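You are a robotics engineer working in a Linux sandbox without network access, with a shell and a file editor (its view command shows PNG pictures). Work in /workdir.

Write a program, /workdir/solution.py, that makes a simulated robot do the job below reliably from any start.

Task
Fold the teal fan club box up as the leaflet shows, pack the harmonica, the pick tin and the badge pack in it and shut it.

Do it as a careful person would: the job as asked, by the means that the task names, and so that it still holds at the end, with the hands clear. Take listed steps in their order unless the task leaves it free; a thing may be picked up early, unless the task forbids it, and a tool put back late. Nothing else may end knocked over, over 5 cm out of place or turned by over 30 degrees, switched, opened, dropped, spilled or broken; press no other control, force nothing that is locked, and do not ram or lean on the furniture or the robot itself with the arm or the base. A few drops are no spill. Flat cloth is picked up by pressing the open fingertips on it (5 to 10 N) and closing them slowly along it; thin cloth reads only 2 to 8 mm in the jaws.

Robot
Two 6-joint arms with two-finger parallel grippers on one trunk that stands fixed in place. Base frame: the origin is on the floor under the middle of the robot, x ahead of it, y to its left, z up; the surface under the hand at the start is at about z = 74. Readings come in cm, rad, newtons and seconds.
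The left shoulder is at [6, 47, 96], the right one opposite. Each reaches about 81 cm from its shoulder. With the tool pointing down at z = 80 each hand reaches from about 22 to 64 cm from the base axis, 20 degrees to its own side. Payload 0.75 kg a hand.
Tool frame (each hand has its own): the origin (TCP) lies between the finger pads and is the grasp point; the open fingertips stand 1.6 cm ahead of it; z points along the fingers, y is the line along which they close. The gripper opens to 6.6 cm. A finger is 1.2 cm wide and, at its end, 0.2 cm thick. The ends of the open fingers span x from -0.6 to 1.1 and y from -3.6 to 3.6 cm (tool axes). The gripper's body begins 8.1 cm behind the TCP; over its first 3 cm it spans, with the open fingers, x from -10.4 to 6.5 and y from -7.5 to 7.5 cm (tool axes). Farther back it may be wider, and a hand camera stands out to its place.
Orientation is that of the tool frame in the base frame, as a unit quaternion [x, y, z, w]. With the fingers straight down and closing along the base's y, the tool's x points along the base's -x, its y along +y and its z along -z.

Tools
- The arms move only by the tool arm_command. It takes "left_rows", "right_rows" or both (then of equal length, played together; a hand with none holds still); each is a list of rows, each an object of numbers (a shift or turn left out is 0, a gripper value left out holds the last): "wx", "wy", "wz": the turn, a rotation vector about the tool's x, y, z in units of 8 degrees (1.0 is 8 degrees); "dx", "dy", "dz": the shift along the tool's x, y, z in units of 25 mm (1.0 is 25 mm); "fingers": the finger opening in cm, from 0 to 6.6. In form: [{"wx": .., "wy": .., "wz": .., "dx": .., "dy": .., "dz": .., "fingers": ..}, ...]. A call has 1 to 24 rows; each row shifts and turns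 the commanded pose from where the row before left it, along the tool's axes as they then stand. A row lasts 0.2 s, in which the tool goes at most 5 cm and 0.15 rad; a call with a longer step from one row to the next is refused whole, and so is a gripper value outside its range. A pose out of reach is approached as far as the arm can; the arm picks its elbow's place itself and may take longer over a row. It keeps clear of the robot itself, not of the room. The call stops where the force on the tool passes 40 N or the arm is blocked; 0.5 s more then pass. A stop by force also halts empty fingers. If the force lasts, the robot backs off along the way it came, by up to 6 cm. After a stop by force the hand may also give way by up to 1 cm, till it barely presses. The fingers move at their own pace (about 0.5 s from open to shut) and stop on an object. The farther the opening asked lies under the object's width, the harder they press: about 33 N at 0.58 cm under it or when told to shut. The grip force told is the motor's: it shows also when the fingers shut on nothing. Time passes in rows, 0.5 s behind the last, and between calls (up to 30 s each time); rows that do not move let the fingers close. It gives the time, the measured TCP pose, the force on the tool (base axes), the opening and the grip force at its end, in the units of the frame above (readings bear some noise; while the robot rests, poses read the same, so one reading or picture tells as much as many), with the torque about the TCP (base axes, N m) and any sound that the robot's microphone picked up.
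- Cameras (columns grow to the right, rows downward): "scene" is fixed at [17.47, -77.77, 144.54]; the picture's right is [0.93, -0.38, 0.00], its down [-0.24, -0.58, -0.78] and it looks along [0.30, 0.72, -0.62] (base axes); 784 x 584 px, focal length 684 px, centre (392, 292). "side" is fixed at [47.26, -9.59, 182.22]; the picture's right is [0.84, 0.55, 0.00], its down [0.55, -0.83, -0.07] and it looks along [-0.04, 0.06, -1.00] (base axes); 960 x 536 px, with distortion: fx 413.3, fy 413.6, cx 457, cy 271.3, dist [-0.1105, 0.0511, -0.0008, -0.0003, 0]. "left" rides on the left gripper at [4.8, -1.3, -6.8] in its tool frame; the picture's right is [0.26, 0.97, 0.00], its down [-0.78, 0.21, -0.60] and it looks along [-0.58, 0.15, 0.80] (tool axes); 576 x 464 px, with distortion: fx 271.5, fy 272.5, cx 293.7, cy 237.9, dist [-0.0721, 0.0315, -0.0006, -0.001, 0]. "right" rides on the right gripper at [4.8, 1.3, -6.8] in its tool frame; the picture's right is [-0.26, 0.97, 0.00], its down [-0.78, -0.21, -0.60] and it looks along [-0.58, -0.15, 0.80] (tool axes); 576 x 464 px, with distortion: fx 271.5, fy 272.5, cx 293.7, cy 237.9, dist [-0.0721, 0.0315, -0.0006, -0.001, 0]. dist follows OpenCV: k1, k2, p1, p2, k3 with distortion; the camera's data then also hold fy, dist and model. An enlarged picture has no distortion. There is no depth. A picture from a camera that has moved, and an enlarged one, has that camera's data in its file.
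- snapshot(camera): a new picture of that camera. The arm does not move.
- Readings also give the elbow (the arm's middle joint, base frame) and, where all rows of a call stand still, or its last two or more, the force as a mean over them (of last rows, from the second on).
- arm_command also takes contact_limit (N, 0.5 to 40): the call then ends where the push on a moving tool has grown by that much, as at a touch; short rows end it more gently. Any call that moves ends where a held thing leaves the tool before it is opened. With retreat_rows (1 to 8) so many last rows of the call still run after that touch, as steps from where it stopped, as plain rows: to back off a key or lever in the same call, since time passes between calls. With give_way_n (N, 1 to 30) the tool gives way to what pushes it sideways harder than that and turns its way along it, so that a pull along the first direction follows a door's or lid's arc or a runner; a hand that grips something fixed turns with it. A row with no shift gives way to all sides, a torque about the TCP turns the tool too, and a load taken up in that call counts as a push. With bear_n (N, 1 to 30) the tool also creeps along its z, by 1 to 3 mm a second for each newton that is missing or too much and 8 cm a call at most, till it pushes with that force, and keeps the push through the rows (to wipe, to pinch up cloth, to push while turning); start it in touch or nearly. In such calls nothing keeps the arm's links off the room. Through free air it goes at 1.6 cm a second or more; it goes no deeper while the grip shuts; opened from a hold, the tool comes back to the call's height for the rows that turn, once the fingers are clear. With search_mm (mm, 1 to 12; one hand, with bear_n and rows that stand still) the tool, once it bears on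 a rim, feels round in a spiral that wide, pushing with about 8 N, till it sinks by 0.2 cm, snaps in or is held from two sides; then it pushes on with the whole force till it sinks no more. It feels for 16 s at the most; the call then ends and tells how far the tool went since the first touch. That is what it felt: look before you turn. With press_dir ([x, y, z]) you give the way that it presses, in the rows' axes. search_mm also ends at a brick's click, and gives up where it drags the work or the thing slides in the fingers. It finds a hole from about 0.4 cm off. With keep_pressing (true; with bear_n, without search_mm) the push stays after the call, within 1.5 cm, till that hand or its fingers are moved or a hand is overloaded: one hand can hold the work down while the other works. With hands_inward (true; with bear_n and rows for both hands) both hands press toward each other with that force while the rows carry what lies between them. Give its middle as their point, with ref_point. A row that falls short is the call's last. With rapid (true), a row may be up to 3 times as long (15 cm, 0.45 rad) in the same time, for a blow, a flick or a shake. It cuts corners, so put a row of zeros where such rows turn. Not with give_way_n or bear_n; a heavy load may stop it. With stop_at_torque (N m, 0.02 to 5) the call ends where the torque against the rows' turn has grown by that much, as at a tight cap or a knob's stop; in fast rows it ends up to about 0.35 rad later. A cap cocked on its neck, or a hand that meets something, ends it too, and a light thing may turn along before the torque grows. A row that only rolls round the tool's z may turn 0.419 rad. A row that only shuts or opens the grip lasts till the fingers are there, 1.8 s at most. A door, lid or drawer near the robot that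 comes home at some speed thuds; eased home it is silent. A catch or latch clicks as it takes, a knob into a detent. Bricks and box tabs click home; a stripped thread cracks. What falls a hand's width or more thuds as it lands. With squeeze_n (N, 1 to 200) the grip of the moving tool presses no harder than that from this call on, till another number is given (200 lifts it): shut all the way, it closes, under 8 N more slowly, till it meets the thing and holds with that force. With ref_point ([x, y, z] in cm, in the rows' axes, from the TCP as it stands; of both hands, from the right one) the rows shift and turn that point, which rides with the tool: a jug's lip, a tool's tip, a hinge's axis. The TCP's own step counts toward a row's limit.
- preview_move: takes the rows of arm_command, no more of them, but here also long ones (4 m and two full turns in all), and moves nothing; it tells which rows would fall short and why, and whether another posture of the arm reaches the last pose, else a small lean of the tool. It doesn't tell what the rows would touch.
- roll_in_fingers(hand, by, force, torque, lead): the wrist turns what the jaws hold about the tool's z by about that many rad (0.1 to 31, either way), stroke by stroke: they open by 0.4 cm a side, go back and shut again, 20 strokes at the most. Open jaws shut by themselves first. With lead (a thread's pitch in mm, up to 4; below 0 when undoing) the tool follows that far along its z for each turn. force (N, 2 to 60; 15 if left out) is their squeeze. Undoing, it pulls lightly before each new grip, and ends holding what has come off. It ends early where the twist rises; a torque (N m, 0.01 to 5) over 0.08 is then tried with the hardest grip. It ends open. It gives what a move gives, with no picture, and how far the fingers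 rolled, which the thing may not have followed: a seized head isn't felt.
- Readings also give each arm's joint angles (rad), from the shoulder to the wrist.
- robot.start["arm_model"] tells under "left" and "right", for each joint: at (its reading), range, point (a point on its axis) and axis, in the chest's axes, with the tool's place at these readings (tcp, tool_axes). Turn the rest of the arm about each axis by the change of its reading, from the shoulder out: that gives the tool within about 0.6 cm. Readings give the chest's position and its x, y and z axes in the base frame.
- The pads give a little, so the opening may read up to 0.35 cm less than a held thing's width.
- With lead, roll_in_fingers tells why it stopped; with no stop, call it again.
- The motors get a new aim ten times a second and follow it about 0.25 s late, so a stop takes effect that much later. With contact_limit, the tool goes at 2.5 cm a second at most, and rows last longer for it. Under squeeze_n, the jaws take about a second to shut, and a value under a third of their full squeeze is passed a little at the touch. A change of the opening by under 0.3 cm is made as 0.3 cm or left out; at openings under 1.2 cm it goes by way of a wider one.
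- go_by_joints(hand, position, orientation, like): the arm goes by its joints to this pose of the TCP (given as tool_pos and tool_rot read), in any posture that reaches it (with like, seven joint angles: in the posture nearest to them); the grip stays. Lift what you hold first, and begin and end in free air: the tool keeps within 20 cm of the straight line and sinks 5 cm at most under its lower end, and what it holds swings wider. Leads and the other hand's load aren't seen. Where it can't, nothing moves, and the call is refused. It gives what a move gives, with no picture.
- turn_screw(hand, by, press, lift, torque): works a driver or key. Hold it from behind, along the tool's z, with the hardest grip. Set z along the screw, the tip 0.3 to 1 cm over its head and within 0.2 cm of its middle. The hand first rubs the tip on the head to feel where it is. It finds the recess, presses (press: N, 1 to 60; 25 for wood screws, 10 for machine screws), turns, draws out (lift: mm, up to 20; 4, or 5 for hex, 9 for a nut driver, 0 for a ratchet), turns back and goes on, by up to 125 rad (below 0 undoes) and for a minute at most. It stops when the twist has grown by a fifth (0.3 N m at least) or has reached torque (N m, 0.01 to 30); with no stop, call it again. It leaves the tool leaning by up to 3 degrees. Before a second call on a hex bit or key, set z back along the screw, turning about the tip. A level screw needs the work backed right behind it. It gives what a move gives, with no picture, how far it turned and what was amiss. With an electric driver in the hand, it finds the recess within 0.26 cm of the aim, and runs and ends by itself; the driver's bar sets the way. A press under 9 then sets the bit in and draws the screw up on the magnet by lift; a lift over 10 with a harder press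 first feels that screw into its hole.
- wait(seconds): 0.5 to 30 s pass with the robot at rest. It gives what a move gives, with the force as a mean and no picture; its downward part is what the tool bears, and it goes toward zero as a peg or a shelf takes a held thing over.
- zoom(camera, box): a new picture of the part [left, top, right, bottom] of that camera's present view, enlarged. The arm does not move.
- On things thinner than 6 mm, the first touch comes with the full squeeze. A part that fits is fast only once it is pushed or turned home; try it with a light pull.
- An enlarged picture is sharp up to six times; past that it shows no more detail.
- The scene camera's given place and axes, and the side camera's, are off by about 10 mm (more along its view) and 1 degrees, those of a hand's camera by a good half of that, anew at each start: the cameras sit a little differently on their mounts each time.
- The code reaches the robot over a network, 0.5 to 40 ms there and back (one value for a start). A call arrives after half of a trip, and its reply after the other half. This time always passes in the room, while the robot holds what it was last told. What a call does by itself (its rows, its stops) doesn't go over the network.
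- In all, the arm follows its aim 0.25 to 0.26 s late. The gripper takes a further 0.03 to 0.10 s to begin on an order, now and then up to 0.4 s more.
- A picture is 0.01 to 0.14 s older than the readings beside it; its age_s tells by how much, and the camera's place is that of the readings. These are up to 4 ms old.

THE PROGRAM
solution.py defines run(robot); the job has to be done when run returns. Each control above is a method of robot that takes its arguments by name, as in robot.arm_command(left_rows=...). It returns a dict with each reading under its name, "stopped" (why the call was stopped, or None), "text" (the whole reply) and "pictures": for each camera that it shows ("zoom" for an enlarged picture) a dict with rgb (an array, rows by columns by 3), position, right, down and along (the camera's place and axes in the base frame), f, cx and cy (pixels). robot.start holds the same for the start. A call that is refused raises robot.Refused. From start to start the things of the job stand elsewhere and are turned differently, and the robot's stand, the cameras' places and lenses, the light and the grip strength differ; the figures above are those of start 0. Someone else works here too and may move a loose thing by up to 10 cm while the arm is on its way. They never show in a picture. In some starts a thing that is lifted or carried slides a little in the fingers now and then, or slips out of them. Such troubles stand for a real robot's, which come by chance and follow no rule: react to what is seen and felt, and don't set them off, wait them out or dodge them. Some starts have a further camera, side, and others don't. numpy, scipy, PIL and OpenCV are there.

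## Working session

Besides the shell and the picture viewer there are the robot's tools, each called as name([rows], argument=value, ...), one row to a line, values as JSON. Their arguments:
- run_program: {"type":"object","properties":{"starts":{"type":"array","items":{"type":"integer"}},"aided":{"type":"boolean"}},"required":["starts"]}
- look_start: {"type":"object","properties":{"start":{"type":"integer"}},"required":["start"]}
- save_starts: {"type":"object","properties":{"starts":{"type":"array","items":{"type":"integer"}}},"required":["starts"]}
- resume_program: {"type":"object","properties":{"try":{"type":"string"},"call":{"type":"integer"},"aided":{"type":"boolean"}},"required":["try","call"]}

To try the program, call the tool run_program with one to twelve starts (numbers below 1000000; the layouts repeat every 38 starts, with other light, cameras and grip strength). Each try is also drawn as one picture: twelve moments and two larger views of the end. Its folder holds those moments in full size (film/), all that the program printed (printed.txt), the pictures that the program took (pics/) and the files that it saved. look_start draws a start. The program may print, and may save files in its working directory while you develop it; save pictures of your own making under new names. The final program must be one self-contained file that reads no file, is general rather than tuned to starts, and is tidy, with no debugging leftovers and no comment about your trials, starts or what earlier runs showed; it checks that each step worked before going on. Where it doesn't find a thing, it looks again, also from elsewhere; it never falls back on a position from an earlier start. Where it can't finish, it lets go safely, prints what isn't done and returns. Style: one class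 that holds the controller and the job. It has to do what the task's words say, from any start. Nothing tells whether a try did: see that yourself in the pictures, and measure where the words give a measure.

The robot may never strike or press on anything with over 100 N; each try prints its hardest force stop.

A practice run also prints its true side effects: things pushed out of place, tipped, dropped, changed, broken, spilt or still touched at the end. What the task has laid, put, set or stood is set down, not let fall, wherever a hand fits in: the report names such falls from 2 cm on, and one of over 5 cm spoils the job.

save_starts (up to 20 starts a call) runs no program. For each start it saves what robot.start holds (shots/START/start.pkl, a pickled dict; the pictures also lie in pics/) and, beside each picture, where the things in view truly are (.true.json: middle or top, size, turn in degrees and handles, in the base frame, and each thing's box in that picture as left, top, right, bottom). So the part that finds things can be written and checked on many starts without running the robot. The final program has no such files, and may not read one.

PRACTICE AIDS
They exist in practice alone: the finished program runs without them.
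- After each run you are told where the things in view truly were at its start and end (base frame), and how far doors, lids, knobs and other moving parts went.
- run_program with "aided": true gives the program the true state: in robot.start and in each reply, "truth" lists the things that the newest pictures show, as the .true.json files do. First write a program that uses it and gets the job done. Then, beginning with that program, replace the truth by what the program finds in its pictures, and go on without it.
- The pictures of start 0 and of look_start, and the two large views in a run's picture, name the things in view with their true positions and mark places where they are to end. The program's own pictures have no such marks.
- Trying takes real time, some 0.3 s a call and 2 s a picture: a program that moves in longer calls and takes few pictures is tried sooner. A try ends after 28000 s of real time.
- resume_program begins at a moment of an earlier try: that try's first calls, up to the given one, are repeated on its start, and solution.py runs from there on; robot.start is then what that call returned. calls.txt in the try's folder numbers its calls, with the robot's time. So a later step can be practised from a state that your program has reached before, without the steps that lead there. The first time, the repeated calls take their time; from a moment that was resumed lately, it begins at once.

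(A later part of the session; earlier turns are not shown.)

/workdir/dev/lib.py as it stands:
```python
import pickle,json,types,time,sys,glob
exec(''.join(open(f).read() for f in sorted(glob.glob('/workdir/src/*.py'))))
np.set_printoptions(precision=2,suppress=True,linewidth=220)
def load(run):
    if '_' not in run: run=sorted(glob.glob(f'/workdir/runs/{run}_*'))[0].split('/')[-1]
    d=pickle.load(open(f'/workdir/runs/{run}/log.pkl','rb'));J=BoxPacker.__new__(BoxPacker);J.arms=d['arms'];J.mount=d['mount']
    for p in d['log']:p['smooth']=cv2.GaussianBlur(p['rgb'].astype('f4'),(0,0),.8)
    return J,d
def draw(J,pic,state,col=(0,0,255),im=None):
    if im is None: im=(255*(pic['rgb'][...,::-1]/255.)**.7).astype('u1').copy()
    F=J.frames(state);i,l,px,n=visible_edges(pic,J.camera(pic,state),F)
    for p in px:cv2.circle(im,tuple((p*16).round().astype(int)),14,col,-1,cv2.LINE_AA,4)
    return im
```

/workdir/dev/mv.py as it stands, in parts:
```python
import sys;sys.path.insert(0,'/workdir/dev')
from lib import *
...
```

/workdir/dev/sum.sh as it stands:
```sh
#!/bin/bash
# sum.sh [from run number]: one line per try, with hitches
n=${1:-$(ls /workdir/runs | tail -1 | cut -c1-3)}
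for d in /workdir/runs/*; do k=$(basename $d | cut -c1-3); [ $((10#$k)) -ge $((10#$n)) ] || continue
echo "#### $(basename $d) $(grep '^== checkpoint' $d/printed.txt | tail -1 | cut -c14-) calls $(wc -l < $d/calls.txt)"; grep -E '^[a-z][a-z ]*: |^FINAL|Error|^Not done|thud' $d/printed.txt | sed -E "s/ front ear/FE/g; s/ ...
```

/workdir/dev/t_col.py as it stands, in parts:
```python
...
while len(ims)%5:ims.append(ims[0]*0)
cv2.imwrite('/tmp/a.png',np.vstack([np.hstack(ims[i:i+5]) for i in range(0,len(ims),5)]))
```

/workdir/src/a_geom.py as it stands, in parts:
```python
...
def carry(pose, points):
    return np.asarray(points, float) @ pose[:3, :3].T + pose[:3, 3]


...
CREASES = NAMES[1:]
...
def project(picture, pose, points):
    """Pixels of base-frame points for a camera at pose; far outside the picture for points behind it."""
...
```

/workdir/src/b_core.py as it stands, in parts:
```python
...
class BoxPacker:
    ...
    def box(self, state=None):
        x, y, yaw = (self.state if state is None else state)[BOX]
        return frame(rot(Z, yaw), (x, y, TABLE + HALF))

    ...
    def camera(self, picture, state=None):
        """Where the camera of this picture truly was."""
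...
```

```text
truly, parts that move: teal fan club box right side turns from 90 (shut) to 0 (open) degrees: -0 at the start, -0 to 142.3 on the way, 84.7 at the end; teal fan club box right back ear turns from 90 (shut) to 0 (open) degrees: 0 at the start, -17.2 to 138.8 on the way, 81.6 at the end; teal fan club box right front ear turns from 90 (shut) to 0 (open) degrees: -0 at the start, -17.2 to 139.1 on the way, 83 at the end; teal fan club box back wall turns from 90 (shut) to 0 (open) degrees: -0 at the start, -2.1 to 0.3 on the way, 0 at the end; teal fan club box front wall turns from 90 (shut) to 0 (open) degrees: -0 at the start, -1.7 to 93.3 on the way, 51.1 at the end; teal fan club box wall top turns from 90 (shut) to 0 (open) degrees: -0 at the start, -3.7 to 72.6 on the way, 39 at the end; teal fan club box inner wall turns from 90 (shut) to 0 (open) degrees: 0 at the start, 0 to 125.2 on the way, 69.8 at the end; teal fan club box right lid wing turns from 90 (shut) to 0 (open) degrees: 0 at the start, 0 to 0.5 on the way, 0.3 at the end

start 11: the program ran to its end; ended at 1415 s after 908 calls; force stops 7, the hardest at 49 N; side effects: w box is still touched; picture: runs/063_start11/film.png
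truly, at the start (base frame, cm): teal fan club box middle [32.3, -11.8, 74.2], turned -152.0 degrees; harmonica middle [50.6, 18.6, 75.8], turned 72.0 degrees; teal fan club box inside top [32.4, -11.9, 74.3], turned -152.0 degrees; pick tin middle [43.0, 21.0, 75.8], turned 72.0 degrees; badge pack middle [33.9, 23.9, 75.9], turned 72.0 degrees; picking board middle [41.5, 21.4, 74.4], turned 72.0 degrees; teal fan club box front wall middle [27.1, -1.9, 74.2], turned to -0.0 degrees (shut 90.0, open 0.0); teal fan club box wall top middle [25.8, 0.6, 74.2], turned to -0.0 degrees (shut 90.0, open 0.0); teal fan club box inner wall middle [24.5, 3.1, 74.2], turned to 0.0 degrees (shut 90.0, open 0.0); teal fan club box left front ear middle [36.5, 3.1, 74.2], turned to -0.0 degrees (shut 90.0, open 0.0); teal fan club box right front ear middle [17.7, -6.8, 74.2], turned to -0.0 degrees (shut 90.0, open 0.0); teal fan club box left side middle [41.8, -6.8, 74.2], turned to -0.0 degrees (shut 90.0, open 0.0); teal fan club box right side middle [22.9, -16.8, 74.2], turned to -0.0 degrees (shut 90.0, open 0.0); teal fan club box back wall middle [37.5, -21.7, 74.2], turned to -0.1 degrees (shut 90.0, open 0.0); teal fan club box left back ear middle [46.9, -16.7, 74.2], turned to -0.0 degrees (shut 90.0, open 0.0); teal fan club box right back ear middle [28.1, -26.6, 74.2], turned to -0.0 degrees (shut 90.0, open 0.0)
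truly, at the end (base frame, cm): teal fan club box middle [35.9, -8.9, 74.1], turned -178.0 degrees; harmonica middle [50.6, 18.6, 75.8], turned 72.0 degrees; teal fan club box inside top [35.9, -9.1, 74.3], turned -178.0 degrees; pick tin middle [43.0, 21.0, 75.8], turned 72.0 degrees; badge pack middle [33.9, 23.9, 75.9], turned 72.0 degrees; teal fan club box back wall middle [36.2, -20.1, 74.1], turned to 0.2 degrees (shut 90.0, open 0.0); teal fan club box wall top middle [35.5, 1.1, 79.1], turned to 61.8 degrees (shut 90.0, open 0.0); teal fan club box front wall middle [35.5, 0.6, 76.5], turned to 71.2 degrees (shut 90.0, open 0.0); teal fan club box right front ear middle [29.6, -0.8, 77.3], turned to 89.3 degrees (shut 90.0, open 0.0); teal fan club box left back ear middle [42.5, -18.1, 77.2], turned to 66.6 degrees (shut 90.0, open 0.0); teal fan club box right back ear middle [29.8, -18.6, 77.2], turned to 64.9 degrees (shut 90.0, open 0.0); teal fan club box inner wall middle [35.6, -0.9, 81.0], turned to 4.7 degrees (shut 90.0, open 0.0); teal fan club box left side middle [44.7, -8.6, 76.6], turned to 75.1 degrees (shut 90.0, open 0.0); teal fan club box right side middle [27.0, -9.2, 76.6], turned to 74.4 degrees (shut 90.0, open 0.0); teal fan club box left front ear middle [41.5, -0.4, 77.3], turned to 90.0 degrees (shut 90.0, open 0.0); teal fan club box lid middle [36.6, -30.7, 74.2], turned to -0.1 degrees (shut 90.0, open 0.0)
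truly, parts that move: teal fan club box front wall turns from 90 (shut) to 0 (open) degrees: -0 at the start, -1.5 to 125.4 on the way, 71.2 at the end; teal fan club box wall top turns from 90 (shut) to 0 (open) degrees: -0 at the start, -0.7 to 115 on the way, 61.8 at the end; teal fan club box inner wall turns from 90 (shut) to 0 (open) degrees: 0 at the start, -16.5 to 126 on the way, 4.7 at the end; teal fan club box left front ear turns from 90 (shut) to 0 (open) degrees: -0 at the start, -19.4 to 160 on the way, 90 at the end; teal fan club box right front ear turns from 90 (shut) to 0 (open) degrees: -0 at the start, -14.6 to 159.9 on the way, 89.3 at the end; teal fan club box left side turns from 90 (shut) to 0 (open) degrees: -0 at the start, -0 to 143.2 on the way, 75.1 at the end; teal fan club box right side turns from 90 (shut) to 0 (open) degrees: -0 at the start, -0 to 141.6 on the way, 74.4 at the end; teal fan club box back wall turns from 90 (shut) to 0 (open) degrees: -0.1 at the start, -1.4 to 3.3 on the way, 0.2 at the end
```

```bash
cd /workdir; dev/sum.sh 063
```

```text
#### 063_start0  straight call 676 t 1062.1 calls 685
lock the front wall: the tabs did not click into their slots
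lock the front wall: the box is not as expected
lock the front wall: the box is not as expected
lock the front wall: the box is not as expected
#### 063_start1  s7 call 435 t 755.4 calls 488
raise the front wall: the box is not as expected
raise the front wall: the box is not as expected
raise the front wall: the box is not as expected
raise the front wall: the box is not as expected
#### 063_start10  rolled call 462 t 791.8 calls 606
see the blank: the box is not as expected
lock the front wall: the tabs did not click into their slots
lock the front wall: the box is not as expected
lock the front wall: the box is not as expected
lock the front wall: the box is not as expected
#### 063_start11  straight call 898 t 1398.2 calls 908
fold up the far side: a pose was out of reach
fold up the far side: a pose was out of reach
fold up the far side: a pose was out of reach
crease the inner wall: a pose was out of reach
lock the front wall: the tabs did not click into their slots
lock the front wall: the box is not as expected
lock the front wall: the box is not as expected
lock the front wall: the box is not as expected
#### 063_start2  s14 call 771 t 1311.7 calls 962
raise the back wall: the lid does not stay up
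pack the harmonica: the box is not as expected
pack the harmonica: the box is not as expected
pack the harmonica: the box is not as expected
pack the harmonica: the box is not as expected
#### 063_start3  s13 call 751 t 1263.5 calls 920
raise the back wall: the lid does not stay up
raise the back wall: the lid does not stay up
raise the back wall: the lid does not stay up
raise the back wall: the lid does not stay up
#### 063_start4  s13 call 860 t 1378.7 calls 1026
raise the back wall: the lid does not stay up
raise the back wall: the lid does not stay up
raise the back wall: the lid does not stay up
raise the back wall: the lid does not stay up
#### 063_start5  straight call 693 t 1087.3 calls 705
lock the front wall: the tabs did not click into their slots
lock the front wall: the box is not as expected
lock the front wall: the box is not as expected
lock the front wall: the box is not as expected
#### 063_start6  straight call 761 t 1198.4 calls 774
lock the front wall: the tabs did not click into their slots
lock the front wall: the box is not as expected
lock the front wall: the left hand was stopped
lock the front wall: the left hand was stopped
#### 063_start7  s14 call 730 t 1235.9 calls 903
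pack the harmonica: the box is not as expected
pack the harmonica: the box is not as expected
pack the harmonica: the harmonica does not lie in the box
pack the harmonica: the harmonica is out of reach
#### 063_start8  s1 call 17 t 24.9 calls 114
fold up the far side: a pose was out of reach
fold up the far side: a pose was out of reach
fold up the far side: the box is not as expected
fold up the far side: the right hand cannot reach [ 42.7 -15.8  76.6]
#### 063_start9  straight call 752 t 1168.0 calls 760
lock the front wall: the tabs did not click into their slots
lock the front wall: the left hand was stopped
lock the front wall: the box is not as expected
lock the front wall: the box is not as expected
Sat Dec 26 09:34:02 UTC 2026
```

```bash
cd /workdir; cat dev/st.sh; for s in 0 5 10 2; do echo "=== $s"; dev/st.sh 063_$s 8 8 | grep -v 'press 12\|press 3 ' | awk '/hitch/{exit} {print}' | cut -c1-190; done
```

```text
#!/bin/bash
# st.sh RUNDIR first-step last-step [grep]: the printed lines of these steps
d=$(ls -d /workdir/runs/${1/_/_start}* | head -1)
awk -v a=$2 -v b=${3:-$2} '/^## /{k=$2} k>=a && k<=b && NF' $d/printed.txt | grep -v '^== ' | grep -E "${4:-.}" | sed -E "s/np.float64//g; s/ front ear/FE/g; s/ back ear/BE/g; s/'//g; s/ +/ /g; s/\[ /[/g; s/; the commanded pose.*//; s/\(the readings.*//; s/([0-9])\.0([,)])/\1\2/g; s/([0-9])\. /\1 /g; s/ \{\}//; s/74\.[12], //; s/, /,/g" | cut -c1-${W:-170}
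=== 0
## 8 lock the front wall
 steered 380 (35.3,-10.3,-1,0) {near: 86.8} aim [-9.16 9.05 2.35] is [-9.06 9.03 2.32] F [-3 -6 4.] w 0.17 32.0
 straight 398 (35.6,-10.1,0,0) aim [-7.94 -0.39 9.22] is [-7.92 -0.56 9.1 ] F [0 1 -4.] w 3.0 0.1
 straight 411 (35.5,-10.2,-1,0) {front: 44.2,far: 85.1} aim [7.87 -0.59 9.68] is [7.87 -0.61 9.93] F [1 1 -4.] w 3.02 0.0
 est [35.7 -9.9 0.2] {top: (6,1),inner: (54,1),near: (83,1),far: (88,1)}
 roll (87,5,46) 426 (35.7,-10,-1,0) {front: 66.4,top: 6.4,inner: 104.6,near: 84,nearFE: 87.9,farFE: 93.7} aim [-3.9 8.08 6.59] is [-3.81 7.75 7.37] F [-5 8 11.] w 5.28 0.
 STOPPED call 428 stopped in row 5 (left hand): the force on the tool passed its limit at 40 N 
 roll (90,11,100) 431 (35.7,-10.1,-1,0) {front: 90.6,top: 48.4,inner: 67.8,near: 86.9,nearFE: 92,far: 89.8,farFE: 92.0} aim [-3.9 7.03 2.9 ] is [-3.79 4.95 6.74] F [-7 7 
 roll (90,35,120) 435 (35.8,-10.1,-1,0) {top: 97.5,inner: 39.1,near: 90,nearFE: 89.7,farFE: 89.7} aim [-3.9 7.85 1.74] is [-3.78 5.88 4.59] F [-5 4 27.] w 2.6 0.1
 STOPPED call 436 stopped in row 2 (left hand): the force on the tool passed its limit at 40 N 
 pinched 441 (35.8,-10.2,-1,0) {front: 88.5,inner: 53.6} aim [-3.9 8.35 1.5 ] is [-3.85 6.6 4.24] F [2 -8 17.] w 1.23 0.1
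 press 19 459 (36.1,-10.8,74.3,1,1) {top: 93.5,inner: 54.5} aim [5.8 8.4 5.05] is [5.46 8.27 5.45] F [0 1 28.] w 0.0 26.0
 press 19 472 (36.3,-10.9,74.5,2,2) {top: 92.3} aim [5.8 8.4 5.05] is [5.71 8.68 5.41] F [-2 -3 26.] w 0.0 21.1
 press 19 489 (36.4,-10.9,74.6,2,3) {top: 91.8,inner: 57.2} aim [5.8 8.15 5.05] is [5.68 8.23 5.09] F [-5 -4 24.] w 0.0 15.7
 press 19 506 (36.5,-10.7,74.6,3,3) {top: 91.9,inner: 56.5} aim [5.8 8.6 5.05] is [5.75 8.89 5.43] F [-3 -4 25.] w 0.0 19.2
 press 19 521 (36.5,-10.7,74.4,2,2) {top: 93.4,inner: 54.0} aim [5.8 8.3 5.05] is [5.53 8.26 5.1 ] F [4 1 28.] w 0.0 19.9
 press 19 538 (36.4,-10.6,74.3,2,1) {top: 92.8,inner: 56.9} aim [5.8 8 5.05] is [5.66 7.89 4.88] F [1 -0 22.] w 0.0 6.9
 locked 547 (34.7,-7.5,5,0) {top: 53.6,inner: 63.2,near: 87.1} aim [-7.15 -21.36 24.49] is [-7.19 -21.38 24.48] F [-0 1 -0.] w 0.0 7.4
lock the front wall: the tabs did not click into their slots
=== 5
## 8 lock the front wall
 steered 362 (35.2,-10.4,-1,0) {near: 86.5,nearFE: 83.3} aim [-9.05 9.31 2.35] is [-8.93 9.31 2.44] F [-3 -7 2.] w 0.2 31.0
 straight 379 (36,-10,0,0) {front: 44.3,nearFE: 81.8} aim [-7.74 -0.52 9.43] is [-7.65 -0.75 9.25] F [-0 0 -4.] w 3.0 0.0
 straight 392 (36.2,-10,0,0) {near: 84.9,far: 86.6} aim [8.1 -0.29 9.76] is [8 -0.36 9.64] F [1 1 -3.] w 3.0 0.0
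 est [36 -9.7 -0.5]
 roll (87,5,46) 406 (36.2,-9.9,0,0) {front: 85,top: 4.3,inner: 48,near: 82.3,nearFE: 88.7,far: 84.7,farFE: 88.9} aim [-3.9 8.08 6.59] is [-3.65 8.02 6.74] F [-3 6 4.] w 5
 roll (90,11,100) 410 (36.2,-9.9,0,0) {front: 90.1,top: 10.8,inner: 101.5,nearFE: 90.3} aim [-3.9 7.03 2.9 ] is [-3.7 7.04 2.92] F [-1 2 5.] w 5.16 0.6
 STOPPED call 412 stopped in row 5 (left hand): the held thing left the tool
 STOPPED call 415 stopped in row 5 (left hand): the held thing left the tool
 roll (90,35,120) 418 (36.2,-9.8,0,0) {top: 26.9,inner: 124.7,near: 86.3,far: 86.4} aim [-3.9 7.85 1.74] is [-3.78 7.69 1.91] F [3 -6 6.] w 2.85 3.0
 STOPPED call 419 stopped in row 5 (left hand): the held thing left the tool
 pinched 425 (36.2,-9.8,0,0) {top: 52.4,inner: 121.0} aim [-3.9 8.35 1.5 ] is [-4.05 8.09 1.5 ] F [4 -10 -0.] w 1.27 2.2
 press 19 443 (36,-9.8,-1,0) aim [5.8 8.4 5.05] is [5.63 8.87 5.3 ] F [-6 -3 23.] w 0.0 23.9
 press 19 460 (35.9,-9.8,-1,0) aim [5.8 8.4 5.05] is [5.65 8.85 5.32] F [-1 0 22.] w 0.0 20.9
 press 19 477 (36.1,-9.8,74.4,-1,1) aim [5.8 8.15 5.05] is [5.89 8.52 5.71] F [-1 -2 28.] w 0.0 8.8
 press 19 493 (36,-9.8,-1,0) aim [5.8 8.6 5.05] is [5.6 9.05 5.29] F [-5 -4 24.] w 0.0 19.5
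 press 19 508 (35.9,-9.9,74.3,-1,1) aim [5.8 8.3 5.05] is [5.79 8.37 5.66] F [2 -1 29.] w 0.0 25.9
 press 19 525 (35.9,-9.8,74.3,-1,1) aim [5.8 8 5.05] is [5.92 8.08 5.48] F [5 3 24.] w 0.0 16.4
 locked 534 (35.5,-10.7,0,0) {inner: 72.6,back: 0,near: 84.7,far: 86.2} aim [-5.54 -22.25 24.82] is [-5.56 -22.36 24.9 ] F [-1 -0 0.] w 0.0 16.8
lock the front wall: the tabs did not click into their slots
=== 10
## 8 lock the front wall
 steered 394 (35.2,-9.7,1,0) {near: 86.9,nearFE: 83.6} aim [-8.83 9.16 2.35] is [-8.77 9.34 2.39] F [-2 -6 1.] w 0.2 21.8
 straight 412 (36,-9.5,1,0) {front: 44,near: 84.8} aim [-7.75 -0.41 9.37] is [-7.68 -0.23 9.23] F [0 1 -4.] w 3.03 0.0
 straight 422 (35.7,-9.4,1,0) {nearFE: 82.1,far: 86.3} aim [7.85 -0.32 9.43] is [7.8 -0.18 9.31] F [2 1 -3.] w 3.03 0.0
 est [35.5 -9.6 0.5] {top: (5,1),inner: (51,1)}
 roll (87,5,46) 437 (35.8,-9.3,1,0) {front: 75.7,top: 2.1,inner: 67.9,near: 82.3,nearFE: 86.9,far: 83.9,farFE: 87.3} aim [-3.9 8.08 6.59] is [-3.78 8.06 6.99] F [-4 7 6.]
 roll (90,11,100) 441 (35.8,-9.3,1,0) {front: 88.4,top: 7.2,inner: 109.1,nearFE: 89.3,farFE: 89.4} aim [-3.9 7.03 2.9 ] is [-3.71 7.04 2.93] F [-2 3 3.] w 5.17 0.6
 STOPPED call 442 stopped in row 4 (left hand): the held thing left the tool
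 STOPPED call 445 stopped in row 5 (left hand): the held thing left the tool
 STOPPED call 448 stopped in row 5 (left hand): the held thing left the tool
 roll (90,35,120) 451 (35.8,-9.3,1,0) {front: 90.3,top: 27.4,inner: 125.2,near: 86.7,far: 86.7} aim [-3.9 7.85 1.74] is [-3.99 7.65 1.75] F [1 -4 0.] w 2.86 1.9
 STOPPED call 452 stopped in row 5 (left hand): the held thing left the tool
 STOPPED call 455 stopped in row 4 (left hand): the held thing left the tool
 pinched 460 (35.8,-9.2,1,0) {top: 52.6,inner: 120.9} aim [-3.9 8.35 1.5 ] is [-4.14 8.35 1.44] F [3 -7 -5.] w 1.33 3.2
 press 19 478 (35.7,-9.2,74.5,1,2) {top: 68.8,inner: 111.2,near: 88.3,far: 88.3} aim [5.8 8.4 5.05] is [5.7 8.48 5.53] F [4 -0 31.] w 0.0 11.7
 press 19 494 (35.7,-9.2,74.3,1,1) aim [5.8 8.4 5.05] is [5.73 8.37 5.5 ] F [-7 -8 27.] w 0.0 10.7
 press 19 509 (35.7,-9.1,1,0) {top: 70.4,inner: 109.7} aim [5.8 8.15 5.05] is [5.75 8.1 5.38] F [-7 -6 25.] w 0.0 4.4
 press 19 525 (35.7,-9.2,0,0) aim [5.8 8.6 5.05] is [5.44 9.07 5.27] F [8 7 26.] w 0.0 15.4
 press 19 539 (35.3,-9.4,74.3,-1,1) aim [5.8 8.3 5.05] is [5.81 8.35 5.45] F [-1 -2 28.] w 0.0 7.2
 press 19 556 (35.3,-9.4,-1,1) {top: 72.4,inner: 107.8} aim [5.8 8 5.05] is [5.79 7.98 5.26] F [-4 -3 26.] w 0.0 11.7
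 locked 565 (34.8,-10.2,1,0) {inner: 69.8,near: 84.7,far: 85.9} aim [-4.26 -22.32 24.68] is [-4.3 -22.33 24.68] F [1 0 -1.] w 0.0 11.8
lock the front wall: the tabs did not click into their slots
=== 2
## 8 lock the front wall
 steered 373 (34.3,-10.1,-1,0) {near: 86.5} aim [-8.79 9.79 2.35] is [-8.65 9.76 2.4 ] F [-3 -6 2.] w 0.18 27.4
 straight 390 (34.8,-9.9,-1,0) aim [-7.67 -0.29 9.41] is [-7.58 -0.18 9.26] F [-0 -1 -4.] w 3.0 0.2
 straight 401 (34.7,-10,-2,0) {front: 44.7,far: 85.8} aim [7.96 -0.6 9.55] is [7.95 -0.66 9.39] F [-0 -1 -5.] w 3.03 0.1
 est [35.3 -9.9 -1.4]
 roll (87,5,46) 418 (34.7,-9.9,-1,0) {front: 88.2,top: 4.2,inner: 42.1,near: 83.3,nearFE: 89.3,far: 84.2,farFE: 89.3} aim [-3.9 8.08 6.59] is [-3.95 8.37 6.53] F [-3 6 3.
 roll (90,11,100) 422 (34.7,-9.9,-1,0) {front: 90.5,top: 11.5,inner: 104.3,nearFE: 90.8} aim [-3.9 7.03 2.9 ] is [-3.92 7.23 2.71] F [-4 6 5.] w 5.33 0.9
 STOPPED call 424 stopped in row 5 (left hand): the held thing left the tool
 roll (90,35,120) 428 (34.8,-9.8,-1,0) {top: 25.8,inner: 120,near: 85.7,far: 85.7} aim [-3.9 7.85 1.74] is [-3.88 7.38 2.1 ] F [-2 3 8.] w 2.85 3.9
 STOPPED call 432 stopped in row 5 (left hand): the held thing left the tool
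 pinched 435 (34.8,-9.8,-1,0) {top: 52.3,near: 87.7,far: 87.7} aim [-3.9 8.35 1.5 ] is [-4.03 8.13 1.57] F [4 -11 -0.] w 1.26 2.2
 press 19 452 (34.7,-9.9,-2,0) {inner: 118.4} aim [5.8 8.4 5.05] is [5.42 8.81 5.33] F [-4 -3 24.] w 0.0 5.4
 press 19 469 (34.5,-10,-3,0) aim [5.8 8.4 5.05] is [5.69 8.72 5.29] F [5 5 24.] w 0.0 6.5
 press 19 486 (34.5,-10,74.3,-2,1) {top: 79.3,inner: 101.0} aim [5.8 8.15 5.05] is [5.72 8.19 5.52] F [1 -1 26.] w 0.0 1.8
 NOTE call 487 heard: click,click
 locked 495 (34.5,-10,-2,0) aim [-4.73 -21.94 24.97] is [-4.71 -21.94 25.05] F [-0 1 -1.] w 0.0 1.6
```

```bash
cd /workdir; dev/st.sh 063_1 4 7 | head -40 | cut -c1-200; for s in 3 4 2; do echo "== $s"; dev/st.sh 063_$s 13 13 | head -8; done; for s in 8 11; do echo "== $s"; dev/st.sh 063_$s 1 1 | head -14| cut -c1-260; done; dev/st.sh 063_10 0 0
```

```text
## 4 crease the inner wall
 seen inner 297 (38.4,-20.6,-3,0) {inner: 21.8} aim [0.24 10.05 10.99] is [0.38 9.85 10.89] F [7 6 -1.] w 6.59 0.0
 est [39 -20.5 -2.5] {farFE: (0,0),farBE: (0,0)}
 seen inner 315 (38.4,-20.8,-3,0) {inner: 33.0} aim [0.42 10.62 11 ] is [0.45 10.34 10.82] F [7 8 -1.] w 6.59 0.1
 est [39 -20.8 -2.9] {inner: (27,2),farFE: (0,0),farBE: (0,0)}
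 seen inner 334 (38.9,-20.1,-4,0) {inner: 51.1} aim [-0.29 9.63 11 ] is [-0.38 9.63 10.8 ] F [4 5 -2.] w 6.59 0.1
 est [39.6 -20.1 -4.2] {farFE: (0,0),farBE: (0,0)}
## 5 fold in theBEs
 ear 367 (38.9,-20.4,-2,0) {near: 81,nearBE: 79.7} aim [-5.05 -4.9 11 ] is [-5.11 -4.84 11.12] F [-3 -3 0.] w 6.59 0.0
 est [39.5 -20.3 -1.1] {farFE: (0,0),farBE: (0,0)}
 ear 380 (38.9,-20.4,-2,0) {far: 79.5,farBE: 84.8} aim [5.01 -4.97 11 ] is [4.9 -4.99 10.91] F [-4 -2 -0.] w 6.59 0.1
 est [39.5 -20.3 -1.1] {farFE: (0,0)}
## 6 fold in theFEs
 ear 417 (35.2,-20.1,-1,0) {near: 78,nearFE: 82.5} aim [-4.96 12.92 10.99] is [-4.94 12.85 10.76] F [4 -5 -3.] w 6.59 0.1
 est [35.6 -20.1 -0.6] {farFE: (0,0)}
 ear 431 (35.2,-20.1,-1,0) {farFE: 84.4} aim [4.95 12.93 11 ] is [4.79 12.9 10.63] F [3 -4 -2.] w 6.59 0.0
 est [35.7 -19.9 -0.3]
## 7 raise the front wall
raise the front wall: the box is not as expected
 hitch 437 (35.2,-20.1,-1,0) aim [0 -3 6.] is [-0.21 -3.07 6.32] F [1 1 2.] w 0.0 21.3
 recovered 449 (35.2,-20.1,-1,0) aim [-2.99 -2.09 16 ] is [-3.03 -2.05 15.94] F [0 0 2.] w 6.59 0.1
 est [35.6 -20.1 -0.2] {front: (9,1),inner: (70,3)}
raise the front wall: the box is not as expected
 hitch 456 (35.3,-20.1,-1,0) aim [0 -3 0.25] is [0.06 -3.04 0.37] F [-6 -3 24.] w 0.0 20.1
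 recovered 472 (34.8,-20.1,-1,0) {farBE: 78.7} aim [-2.98 -2.06 16 ] is [-2.98 -1.87 15.97] F [1 0 2.] w 6.59 0.0
 est [35.2 -20.1 0.1] {front: (8,1),inner: (79,3),farBE: (85,0)}
raise the front wall: the box is not as expected
 hitch 474 (34.8,-20.1,-1,0) aim [0 -3 6.] is [0.04 -3.08 5.98] F [2 0 2.] w 0.0 26.4
 recovered 486 (34.8,-20.1,-1,0) aim [-2.98 -2.07 16 ] is [-2.97 -2.23 16 ] F [1 1 3.] w 6.59 0.0
 est [35.2 -20.1 0.1] {front: (7,1),inner: (105,2),farBE: (85,0)}
raise the front wall: the box is not as expected
 hitch 488 (34.8,-20.1,-1,0) aim [0 -3 6.] is [0.21 -3.27 5.83] F [1 -1 1.] w 0.0 25.8
Traceback (most recent call last):
 File "solution.py",line 1734,in run
 try: experiment(j)
 ~~~~~~~~~~^^^
 File "solution.py",line 1768,in experiment
 def experiment(j): steps(j)
 ~~~~~^^^
 File "solution.py",line 1764,in steps
== 3
## 13 raise the back wall
 back 794 (34.4,-10.2,1,0) {top: 86.6,inner: 92.5,lid: 10.5,flap: 59.7,nearBE: 84.0} aim [-4.01 2.01 14 ] is [-4.2 2.04 13.58] F [4 -8 -2.] w 6.6 0.0
 est [34.9 -10 0.2] {top: (92,0),inner: (88,0),back: (33,7),lid: (15,7)}
raise the back wall: the lid does not stay up
 hitch 794 (34.4,-10.2,1,0) aim [-5.12 -22.2 24.43] is [-5.08 -22.19 24.45] F [0 -1 -1.] w 5.03 0.0
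 recovered 806 (34.4,-10.2,1,0) {back: 33.7,farBE: 84.0} aim [-2.92 -2 16 ] is [-2.84 -2.03 16.06] F [4 5 -0.] w 6.6 0.0
 est [34.9 -10 0.2] {top: (92,0),inner: (88,0)}
 back 835 (34.6,-10.5,1,0) {back: 26.8,lid: 8.4,farBE: 82.5} aim [-4.02 2.08 13.99] is [-4.19 2.04 13.87] F [4 -8 -0.] w 6.6 0.1
== 4
## 13 raise the back wall
 back 898 (35,-9.9,0,0) {top: 82.6,inner: 96.5,lid: 13.7,flap: 58.7,nearBE: 83.4} aim [-4 2.02 14 ] is [-4.1 1.95 13.83] F [5 -9 -2.] w 6.59 0.0
 est [34.9 -9.9 1.2] {top: (92,0),inner: (88,0),back: (33,7),lid: (15,7)}
raise the back wall: the lid does not stay up
 hitch 898 (35,-9.9,0,0) aim [-5.54 -21.96 24.39] is [-5.58 -21.93 24.38] F [0 -0 -0.] w 5.0 0.0
 recovered 910 (35,-9.9,0,0) {back: 32.5,farBE: 83.4} aim [-2.91 -2.01 16 ] is [-2.82 -2 16 ] F [6 6 -1.] w 6.59 0.1
 est [35 -10.1 0.6] {top: (92,0),inner: (88,0)}
 back 940 (35.2,-10.2,1,0) {back: 25.6,lid: 11,nearBE: 81.6,farBE: 81.6} aim [-3.98 2 14 ] is [-4.14 1.99 13.75] F [4 -9 -2.] w 6.59 0.2
== 2
## 13 raise the back wall
 back 729 (34.3,-10.5,0,0) {top: 87.8,inner: 91.4,lid: 12,flap: 58.7,nearBE: 84.4} aim [-4.01 2.02 14 ] is [-4.2 2.06 13.48] F [4 -8 -3.] w 6.59 0.1
 est [34.9 -10.1 -0.3] {top: (92,0),inner: (88,0),back: (33,7),lid: (15,7),nearBE: (80,1),farBE: (81,1)}
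raise the back wall: the lid does not stay up
 hitch 729 (34.3,-10.5,0,0) aim [-5.36 -22.11 24.29] is [-5.31 -22.07 24.38] F [-1 0 -1.] w 5.0 0.0
 recovered 741 (34.3,-10.5,0,0) {back: 35.6,farBE: 84.4} aim [-2.86 -1.99 16 ] is [-2.8 -1.93 16.08] F [6 6 -1.] w 6.59 0.0
 est [35.1 -10.6 -0.6] {top: (92,0),inner: (88,0),back: (39,1),lid: (8,1),nearBE: (81,1)}
 back 771 (34.5,-10.9,0,0) {back: 33.8,flap: 61.7} aim [-4 2.02 14 ] is [-4.22 1.95 13.92] F [5 -9 -1.] w 6.59 0.1
== 8
## 1 fold up the far side
 slide 19 (39.6,-1.5,32,0) {harmonica: (41.7,33.3,75.8,-108,0),pick tin: (49.3,30.9,75.8,-108,0),badge pack: (58.4,28.1,75.9,-108,0)} aim [-0 -4 7.] is [0.05 -4.3 6.83] F
 STOPPED call 25 stopped in row 3 (right hand): the force on the tool passed its limit at 40 N 
 slide 31 (36.1,-20.1,37,0) aim [-0.91 -4.74 6.99] is [-0.9 -5.05 7.08] F [-2 0 2.] w 6.6 0.0
 NOTE call 48 right hand out of reach,approached as far as the arm can: row 11 (row 11: the arm cant take that pose from this posture; short by 0.4 cm and 0.07 rad)
fold up the far side: a pose was out of reach
 hitch 49 (36.4,-20,37,0) {far: 42.9} aim [10.18 -0.1 1.71] is [10.63 0.01 1.54] F [-9 1 24.] w 4.69 6.8
 recovered 61 (36.4,-20.1,37,0) {far: 17.4} aim [-2.96 -1.97 16 ] is [-3.05 -2.09 15.92] F [-0 0 3.] w 6.6 0.0
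 est [36.8 -20.6 37.4]
 slide 64 (36.4,-20.1,37,0) aim [-0.02 -4.02 7 ] is [-0.01 -3.99 6.95] F [1 -1 3.] w 6.6 0.1
 NOTE call 73 right hand out of reach,approached as far as the arm can: row 11 (row 11: the arm cant take that pose from this posture; short by 0.4 cm and 0.07 rad)
fold up the far side: a pose was out of reach
 hitch 74 (36.1,-20.5,38,0) {far: 51.1} aim [9.16 -0.03 2.36] is [9.73 0.02 1.52] F [5 1 12.] w 4.51 9.5
 recovered 86 (35.8,-20.9,39,0) {far: 25.8} aim [-2.98 -1.98 16 ] is [-2.93 -2.03 15.92] F [0 -1 3.] w 6.6 0.0
== 11
## 1 fold up the far side
 slide 19 (32.3,-11.8,28,0) {harmonica: (50.6,18.6,75.8,72,0),pick tin: (43,21,75.8,72,0),badge pack: (33.9,23.9,75.9,72,0)} aim [0.01 -4 7 ] is [0.05 -3.98 6.99] F [1 1 
 slide 29 (36.2,-20.9,29,0) aim [-0.15 -5.5 7 ] is [-0.12 -5.44 6.94] F [-1 -0 -4.] w 6.59 0.1
 seen far 46 (36.4,-20.8,30,0) aim [4 -0.01 11 ] is [3.94 -0.01 10.85] F [8 1 -1.] w 6.43 0.1
 est [36 -21.2 29.2]
 STOPPED call 68 stopped in row 7 (right hand): the force on the tool passed its limit at 46 N 
 seen far 76 (37.6,-20,31,0) {far: 16.8} aim [2.58 -0.09 11 ] is [2.54 0.01 10.93] F [9 -0 -2.] w 6.59 0.0
 est [37.4 -20.4 30.4]
 STOPPED call 90 stopped in row 6 (right hand): the force on the tool passed its limit at 46 N 
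 seen far 98 (38,-20,32,0) {far: 20.3} aim [3.88 0.18 11 ] is [3.95 0.26 10.94] F [9 0 -1.] w 6.56 0.1
 est [37.7 -20.5 32 ]
 NOTE call 106 right hand out of reach,approached as far as the arm can: row 11 (row 11: the arm cant take that pose from this posture; short by 0.4 cm and 0.035 rad)
fold up the far side: a pose was out of reach
 hitch 107 (37.7,-20.3,33,0) {far: 58.9} aim [8.9 -0.04 2.41] is [9.45 0.03 1.61] F [6 -0 12.] w 4.62 5.2
## 0 see the blank
see the blank: the box is not as expected
 hitch 16 (44.3,-13.4,-28,0) {harmonica: (51.1,35.7,75.8,-174,0),pick tin: (51.9,27.7,75.8,-174,0),badge pack: (52.9,18.3,75.9,-174,0)} aim [-9.94 2.61 7.36] is [-9.94 2.
 recovered 28 (44.3,-13.4,-28,0) aim [-3 -1.96 16.01] is [-2.91 -1.97 15.94] F [3 7 -1.] w 6.6 0.0
 est [43.7 -13.4 -28.4]
```

```bash
cd /workdir; cat > dev/show.py <<'E'
import sys;sys.path.insert(0,'/workdir/dev')
from lib import *
# show.py RUN calls... [RUN calls...] : logged pictures (scene ones cropped round the box), suffix d draws the estimate
ims=[]
for a in sys.argv[1:]:
    if '_' in a: J,d=load(a if 'start' in a else a.replace('_','_start'));r=a;continue
    p=min(d['log'],key=lambda p:abs(p['call']-int(a.rstrip('dt'))))
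    s=p.get('after',p['state']).copy()
    if a.endswith('t'):
        for k in CREASES:
            if k in p['truth']: s[3+CREASES.index(k)]=p['truth'][k]['now']
    im=draw(J,p,s) if a[-1] in 'dt' else (255*(p['rgb'][...,::-1]/255.)**.7).astype('u1')
    if p['camera'] in('scene','side'):
        c=project(p,J.camera(p,p['state']),carry(J.box(p['state']),[[0,0,4]]))[0];h=100 if p['camera']=='scene' else 70
        im=cv2.warpAffine(im,np.array([[232/h,0,288-232/h*c[0]],[0,232/h,232-232/h*c[1]]]),(576,464),flags=cv2.INTER_CUBIC)
    im=cv2.resize(im,(576,464));cv2.putText(im,f"{r} {p['call']} {p['camera']} {p.get('n','')}",(4,16),0,.6,(0,255,255),1);ims.append(im)
n=2 if len(ims)<5 else 3
while len(ims)%n:ims.append(ims[0]*0)
W=np.vstack([np.hstack(ims[i:i+n]) for i in range(0,len(ims),n)])
cv2.imwrite('/tmp/a.png',W if n==2 else cv2.resize(W,None,fx=.8,fy=.8,interpolation=cv2.INTER_AREA))
E
dev/st.sh 063_2 14 14 | head -12;  dev/st.sh 063_7 14 14 | head -60 | cut -c1-150; python3 dev/show.py 063_1 437d 449d 456d 063_3 792d 794d 063_10 16d
```

```text
## 14 pack the harmonica
 harmonica at None 775 (34.5,-10.9,0,0) aim [4.8 70.75 9.3 ] is [4.9 70.87 9.22] F [-6 -1 0.] w 6.59 0.0
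 harmonica at [49.24 19.62 73.84 96.28] 782 (34.5,-10.9,0,0) aim [15.07 28.58 9.3 ] is [15.03 28.65 9.04] F [-7 3 2.] w 6.59 0.0
 harmonica at [49.37 19.6 74.02 96.28] 784 (34.5,-10.9,0,0) aim [13.88 30.37 5.8 ] is [14.02 30.57 5.74] F [1 -1 3.] w 6.59 0.0
 harmonica at [49.39 19.58 74.2 95.56] 788 (34.5,-10.9,0,0) aim [14.01 30.34 4 ] is [14.01 30.36 3.89] F [-1 0 -4.] w 6.59 0.1
 felt 75.11 793 (34.5,-10.9,0,0) aim [14.02 30.32 0.4 ] is [14.17 30.16 1.07] F [-5 3 9.] w 4.0 0.8
 gripped 796 (34.5,-10.9,0,0) aim [14.02 30.32 1.51] is [14.08 30.26 1.51] F [7 -4 0.] w 2.63 20.6
pack the harmonica: the box is not as expected
 hitch 801 (34.3,-15.7,-7,0) {harmonica: (33.8,-14.9,82.6,180,31)} aim [-5.19 -21.65 24.21] is [-5.14 -21.65 24.29] F [0 0 -1.] w 4.96 0.0
 recovered 815 (34.3,-15.7,-7,0) {harmonica: (49,19.6,75.8,96,0)} aim [-2.91 -1.95 16 ] is [-2.86 -1.83 16.09] F [3 5 -2.] w 6.59 0.0
 est [34.9 -15.5 -6.8] {top: (92,0),inner: (88,0),flap: (58,1)}
 steered 825 (34.1,-10.2,74.5,-1,2) aim [-8.76 4.09 2.35] is [-8.81 4.02 2.46] F [-2 -7 1.] w 0.18 27.0
## 14 pack the harmonica
 harmonica at [36.95 14.58 73.84 86 ] 734 (34.5,-10.3,-1,0) aim [2.25 24.47 9.3 ] is [2.1 24.46 9.01] F [1 -0 3.] w 6.6 0.0
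 harmonica at [36.97 14.53 73.84 84.56] 736 (34.5,-10.3,-1,0) aim [1.86 24.54 5.8 ] is [1.71 24.75 5.61] F [1 -0 3.] w 6.6 0.1
 harmonica at [36.99 14.6 73.78 85.28] 740 (34.5,-10.3,-1,0) aim [1.88 24.5 4 ] is [1.79 24.53 3.9 ] F [1 -1 -3.] w 6.6 0.1
 felt 74.95 745 (34.5,-10.3,-1,0) aim [1.9 24.56 0.4 ] is [1.91 24.63 0.9 ] F [-7 7 19.] w 4.08 0.1
 gripped 748 (34.5,-10.3,-1,0) aim [1.9 24.56 1.35] is [1.75 24.74 1.09] F [4 -3 0.] w 2.62 22.0
pack the harmonica: the box is not as expected
 hitch 753 (35.8,-16.3,-7,0) {back: 29.6,harmonica: (33.9,-14.4,82.3,-1,31)} aim [-5.33 -22.23 24.38] is [-5.27 -22.21 24.5 ] F [-1 1 -0.] w 5.02 0.1
 recovered 767 (35.8,-16.3,-7,0) {harmonica: (36.5,14.2,75.8,-95,0)} aim [-3.04 -2.02 16 ] is [-2.94 -1.93 15.96] F [5 5 0.] w 6.6 0.0
 est [36.6 -16.1 -6.2] {top: (92,0),inner: (88,0)}
 steered 776 (34.5,-10.2,74.3,-1,1) aim [-10.4 4.55 2.35] is [-10.35 4.61 2.4 ] F [-1 -5 2.] w 0.2 21.5
 harmonica at [36.88 14.49 73.78 84.56] 787 (34.3,-10.1,-1,0) aim [1.93 24.44 9.3 ] is [2.07 24.45 9.21] F [1 -2 2.] w 6.6 0.0
 harmonica at [36.89 14.5 73.9 85.28] 789 (34.3,-10.1,-1,0) aim [1.59 24.51 5.8 ] is [1.81 24.57 5.77] F [1 -0 2.] w 6.6 0.1
 harmonica at [36.83 14.46 73.72 85.28] 793 (34.3,-10.1,-1,0) aim [1.6 24.52 4 ] is [1.58 24.4 3.97] F [-0 0 -4.] w 6.6 0.0
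 felt 74.96 798 (34.3,-10.1,-1,0) aim [1.54 24.48 0.4 ] is [1.57 24.26 0.91] F [-3 3 16.] w 4.06 0.6
 gripped 801 (34.3,-10.1,-1,0) aim [1.54 24.48 1.36] is [1.36 24.51 1.25] F [4 -3 -1.] w 2.62 21.8
pack the harmonica: the box is not as expected
 hitch 806 (35.7,-16.2,-7,0) {harmonica: (33.6,-14.6,82.6,-1,31)} aim [-4.84 -22.18 24.35] is [-4.85 -22.17 24.44] F [0 -1 1.] w 6.6 0.0
 recovered 820 (35.7,-16.2,-7,0) {harmonica: (36.6,14.2,75.8,-95,0)} aim [-3.09 -2.13 16 ] is [-3.08 -2.05 16.16] F [4 5 -1.] w 6.6 0.1
 est [36.3 -17 -6.5] {top: (92,0),inner: (88,0),back: (32,1)}
 steered 828 (34.3,-9.3,74.3,-1,1) aim [-10.25 5.38 2.35] is [-10.36 5.32 2.23] F [-3 -7 2.] w 0.2 22.2
 harmonica at [36.88 14.53 73.84 86 ] 839 (34.3,-9.3,-1,0) aim [2.24 23.78 9.3 ] is [2.28 23.79 9.23] F [0 -1 3.] w 6.6 0.0
 harmonica at [37.03 14.55 73.9 86 ] 841 (34.3,-9.3,-1,0) aim [1.65 23.78 5.8 ] is [1.67 23.81 5.65] F [1 -0 2.] w 6.6 0.1
 harmonica at [36.91 14.5 73.72 86 ] 843 (34.3,-9.3,-1,0) aim [1.81 23.8 4 ] is [1.78 23.75 4.03] F [1 -1 2.] w 6.6 0.1
 felt 74.97 848 (34.3,-9.3,-1,0) aim [1.69 23.75 0.4 ] is [1.75 23.66 0.92] F [-4 5 15.] w 4.06 1.1
 gripped 851 (34.3,-9.3,-1,0) aim [1.69 23.75 1.37] is [1.54 23.78 1.31] F [3 -3 -0.] w 2.62 21.7
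 over 859 (34.8,-12,-3,0) {lid: 11.4,harmonica: (34.6,-17.4,81.1,10,38)} aim [-0.5 -4.71 7.83] is [-0.52 -4.83 7.82] F [-5 12 0.] w 2.6 22.0
 STOPPED call 860 stopped in row 8 (left hand): the held thing left the tool
 down 861 (34.8,-12,-3,0) {harmonica: (34.5,-18,75.2,3,0)} aim [-0.68 -4.62 2.42] is [-0.71 -4.6 2.31] F [4 -6 -0.] w 0.0 17.2
 harmonica lies at [20.93 28.22 73.7 1.12] 866 (34.8,-12,-3,0) aim [-1.87 4.99 14 ] is [-1.98 5.22 13.63] F [-6 10 -1.] w 6.6 0.1
pack the harmonica: the harmonica does not lie in the box
 hitch 866 (34.8,-12,-3,0) aim [-4.79 -20.22 24.3 ] is [-4.77 -20.2 24.33] F [-0 0 -0.] w 6.6 0.0
 recovered 878 (34.8,-12,-3,0) aim [-3.04 -2.07 16 ] is [-2.91 -2.06 16.02] F [5 5 -1.] w 6.6 0.0
 est [35.5 -12.9 -2.4] {top: (92,0),inner: (88,0),back: (32,1)}
 steered 888 (34.4,-9.2,74.3,-1,1) {harmonica: (34.4,-15.2,75.4,6,1)} aim [-8.86 2.01 2.35] is [-8.78 1.85 2.34] F [-2 -5 0.] w 0.22 22.3
 harmonica at None 899 (34.4,-9.2,-1,0) aim [-13.24 40.48 9.3 ] is [-13.2 40.64 9.13] F [3 -1 1.] w 6.6 0.0
pack the harmonica: the harmonica is out of reach
 hitch 903 (34.4,-9.2,-1,0) aim [-5.19 -22.94 24.44] is [-5.23 -22.92 24.45] F [0 1 1.] w 6.6 0.1
Traceback (most recent call last):
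 File "solution.py",line 1734,in run
 try: experiment(j)
 ~~~~~~~~~~^^^
 File "solution.py",line 1768,in experiment
 def experiment(j): steps(j)
 ~~~~~^^^
 File "solution.py",line 1764,in steps
 print(##,k,P[k][0]); j.step = k; j.attempt(*P[k]); j.checkpoint(fs{k+1})
 ~~~~~~~~~^^^^^^^
 File "solution.py",line 1654,in attempt
 raise Trouble
<run_path>.Trouble
```

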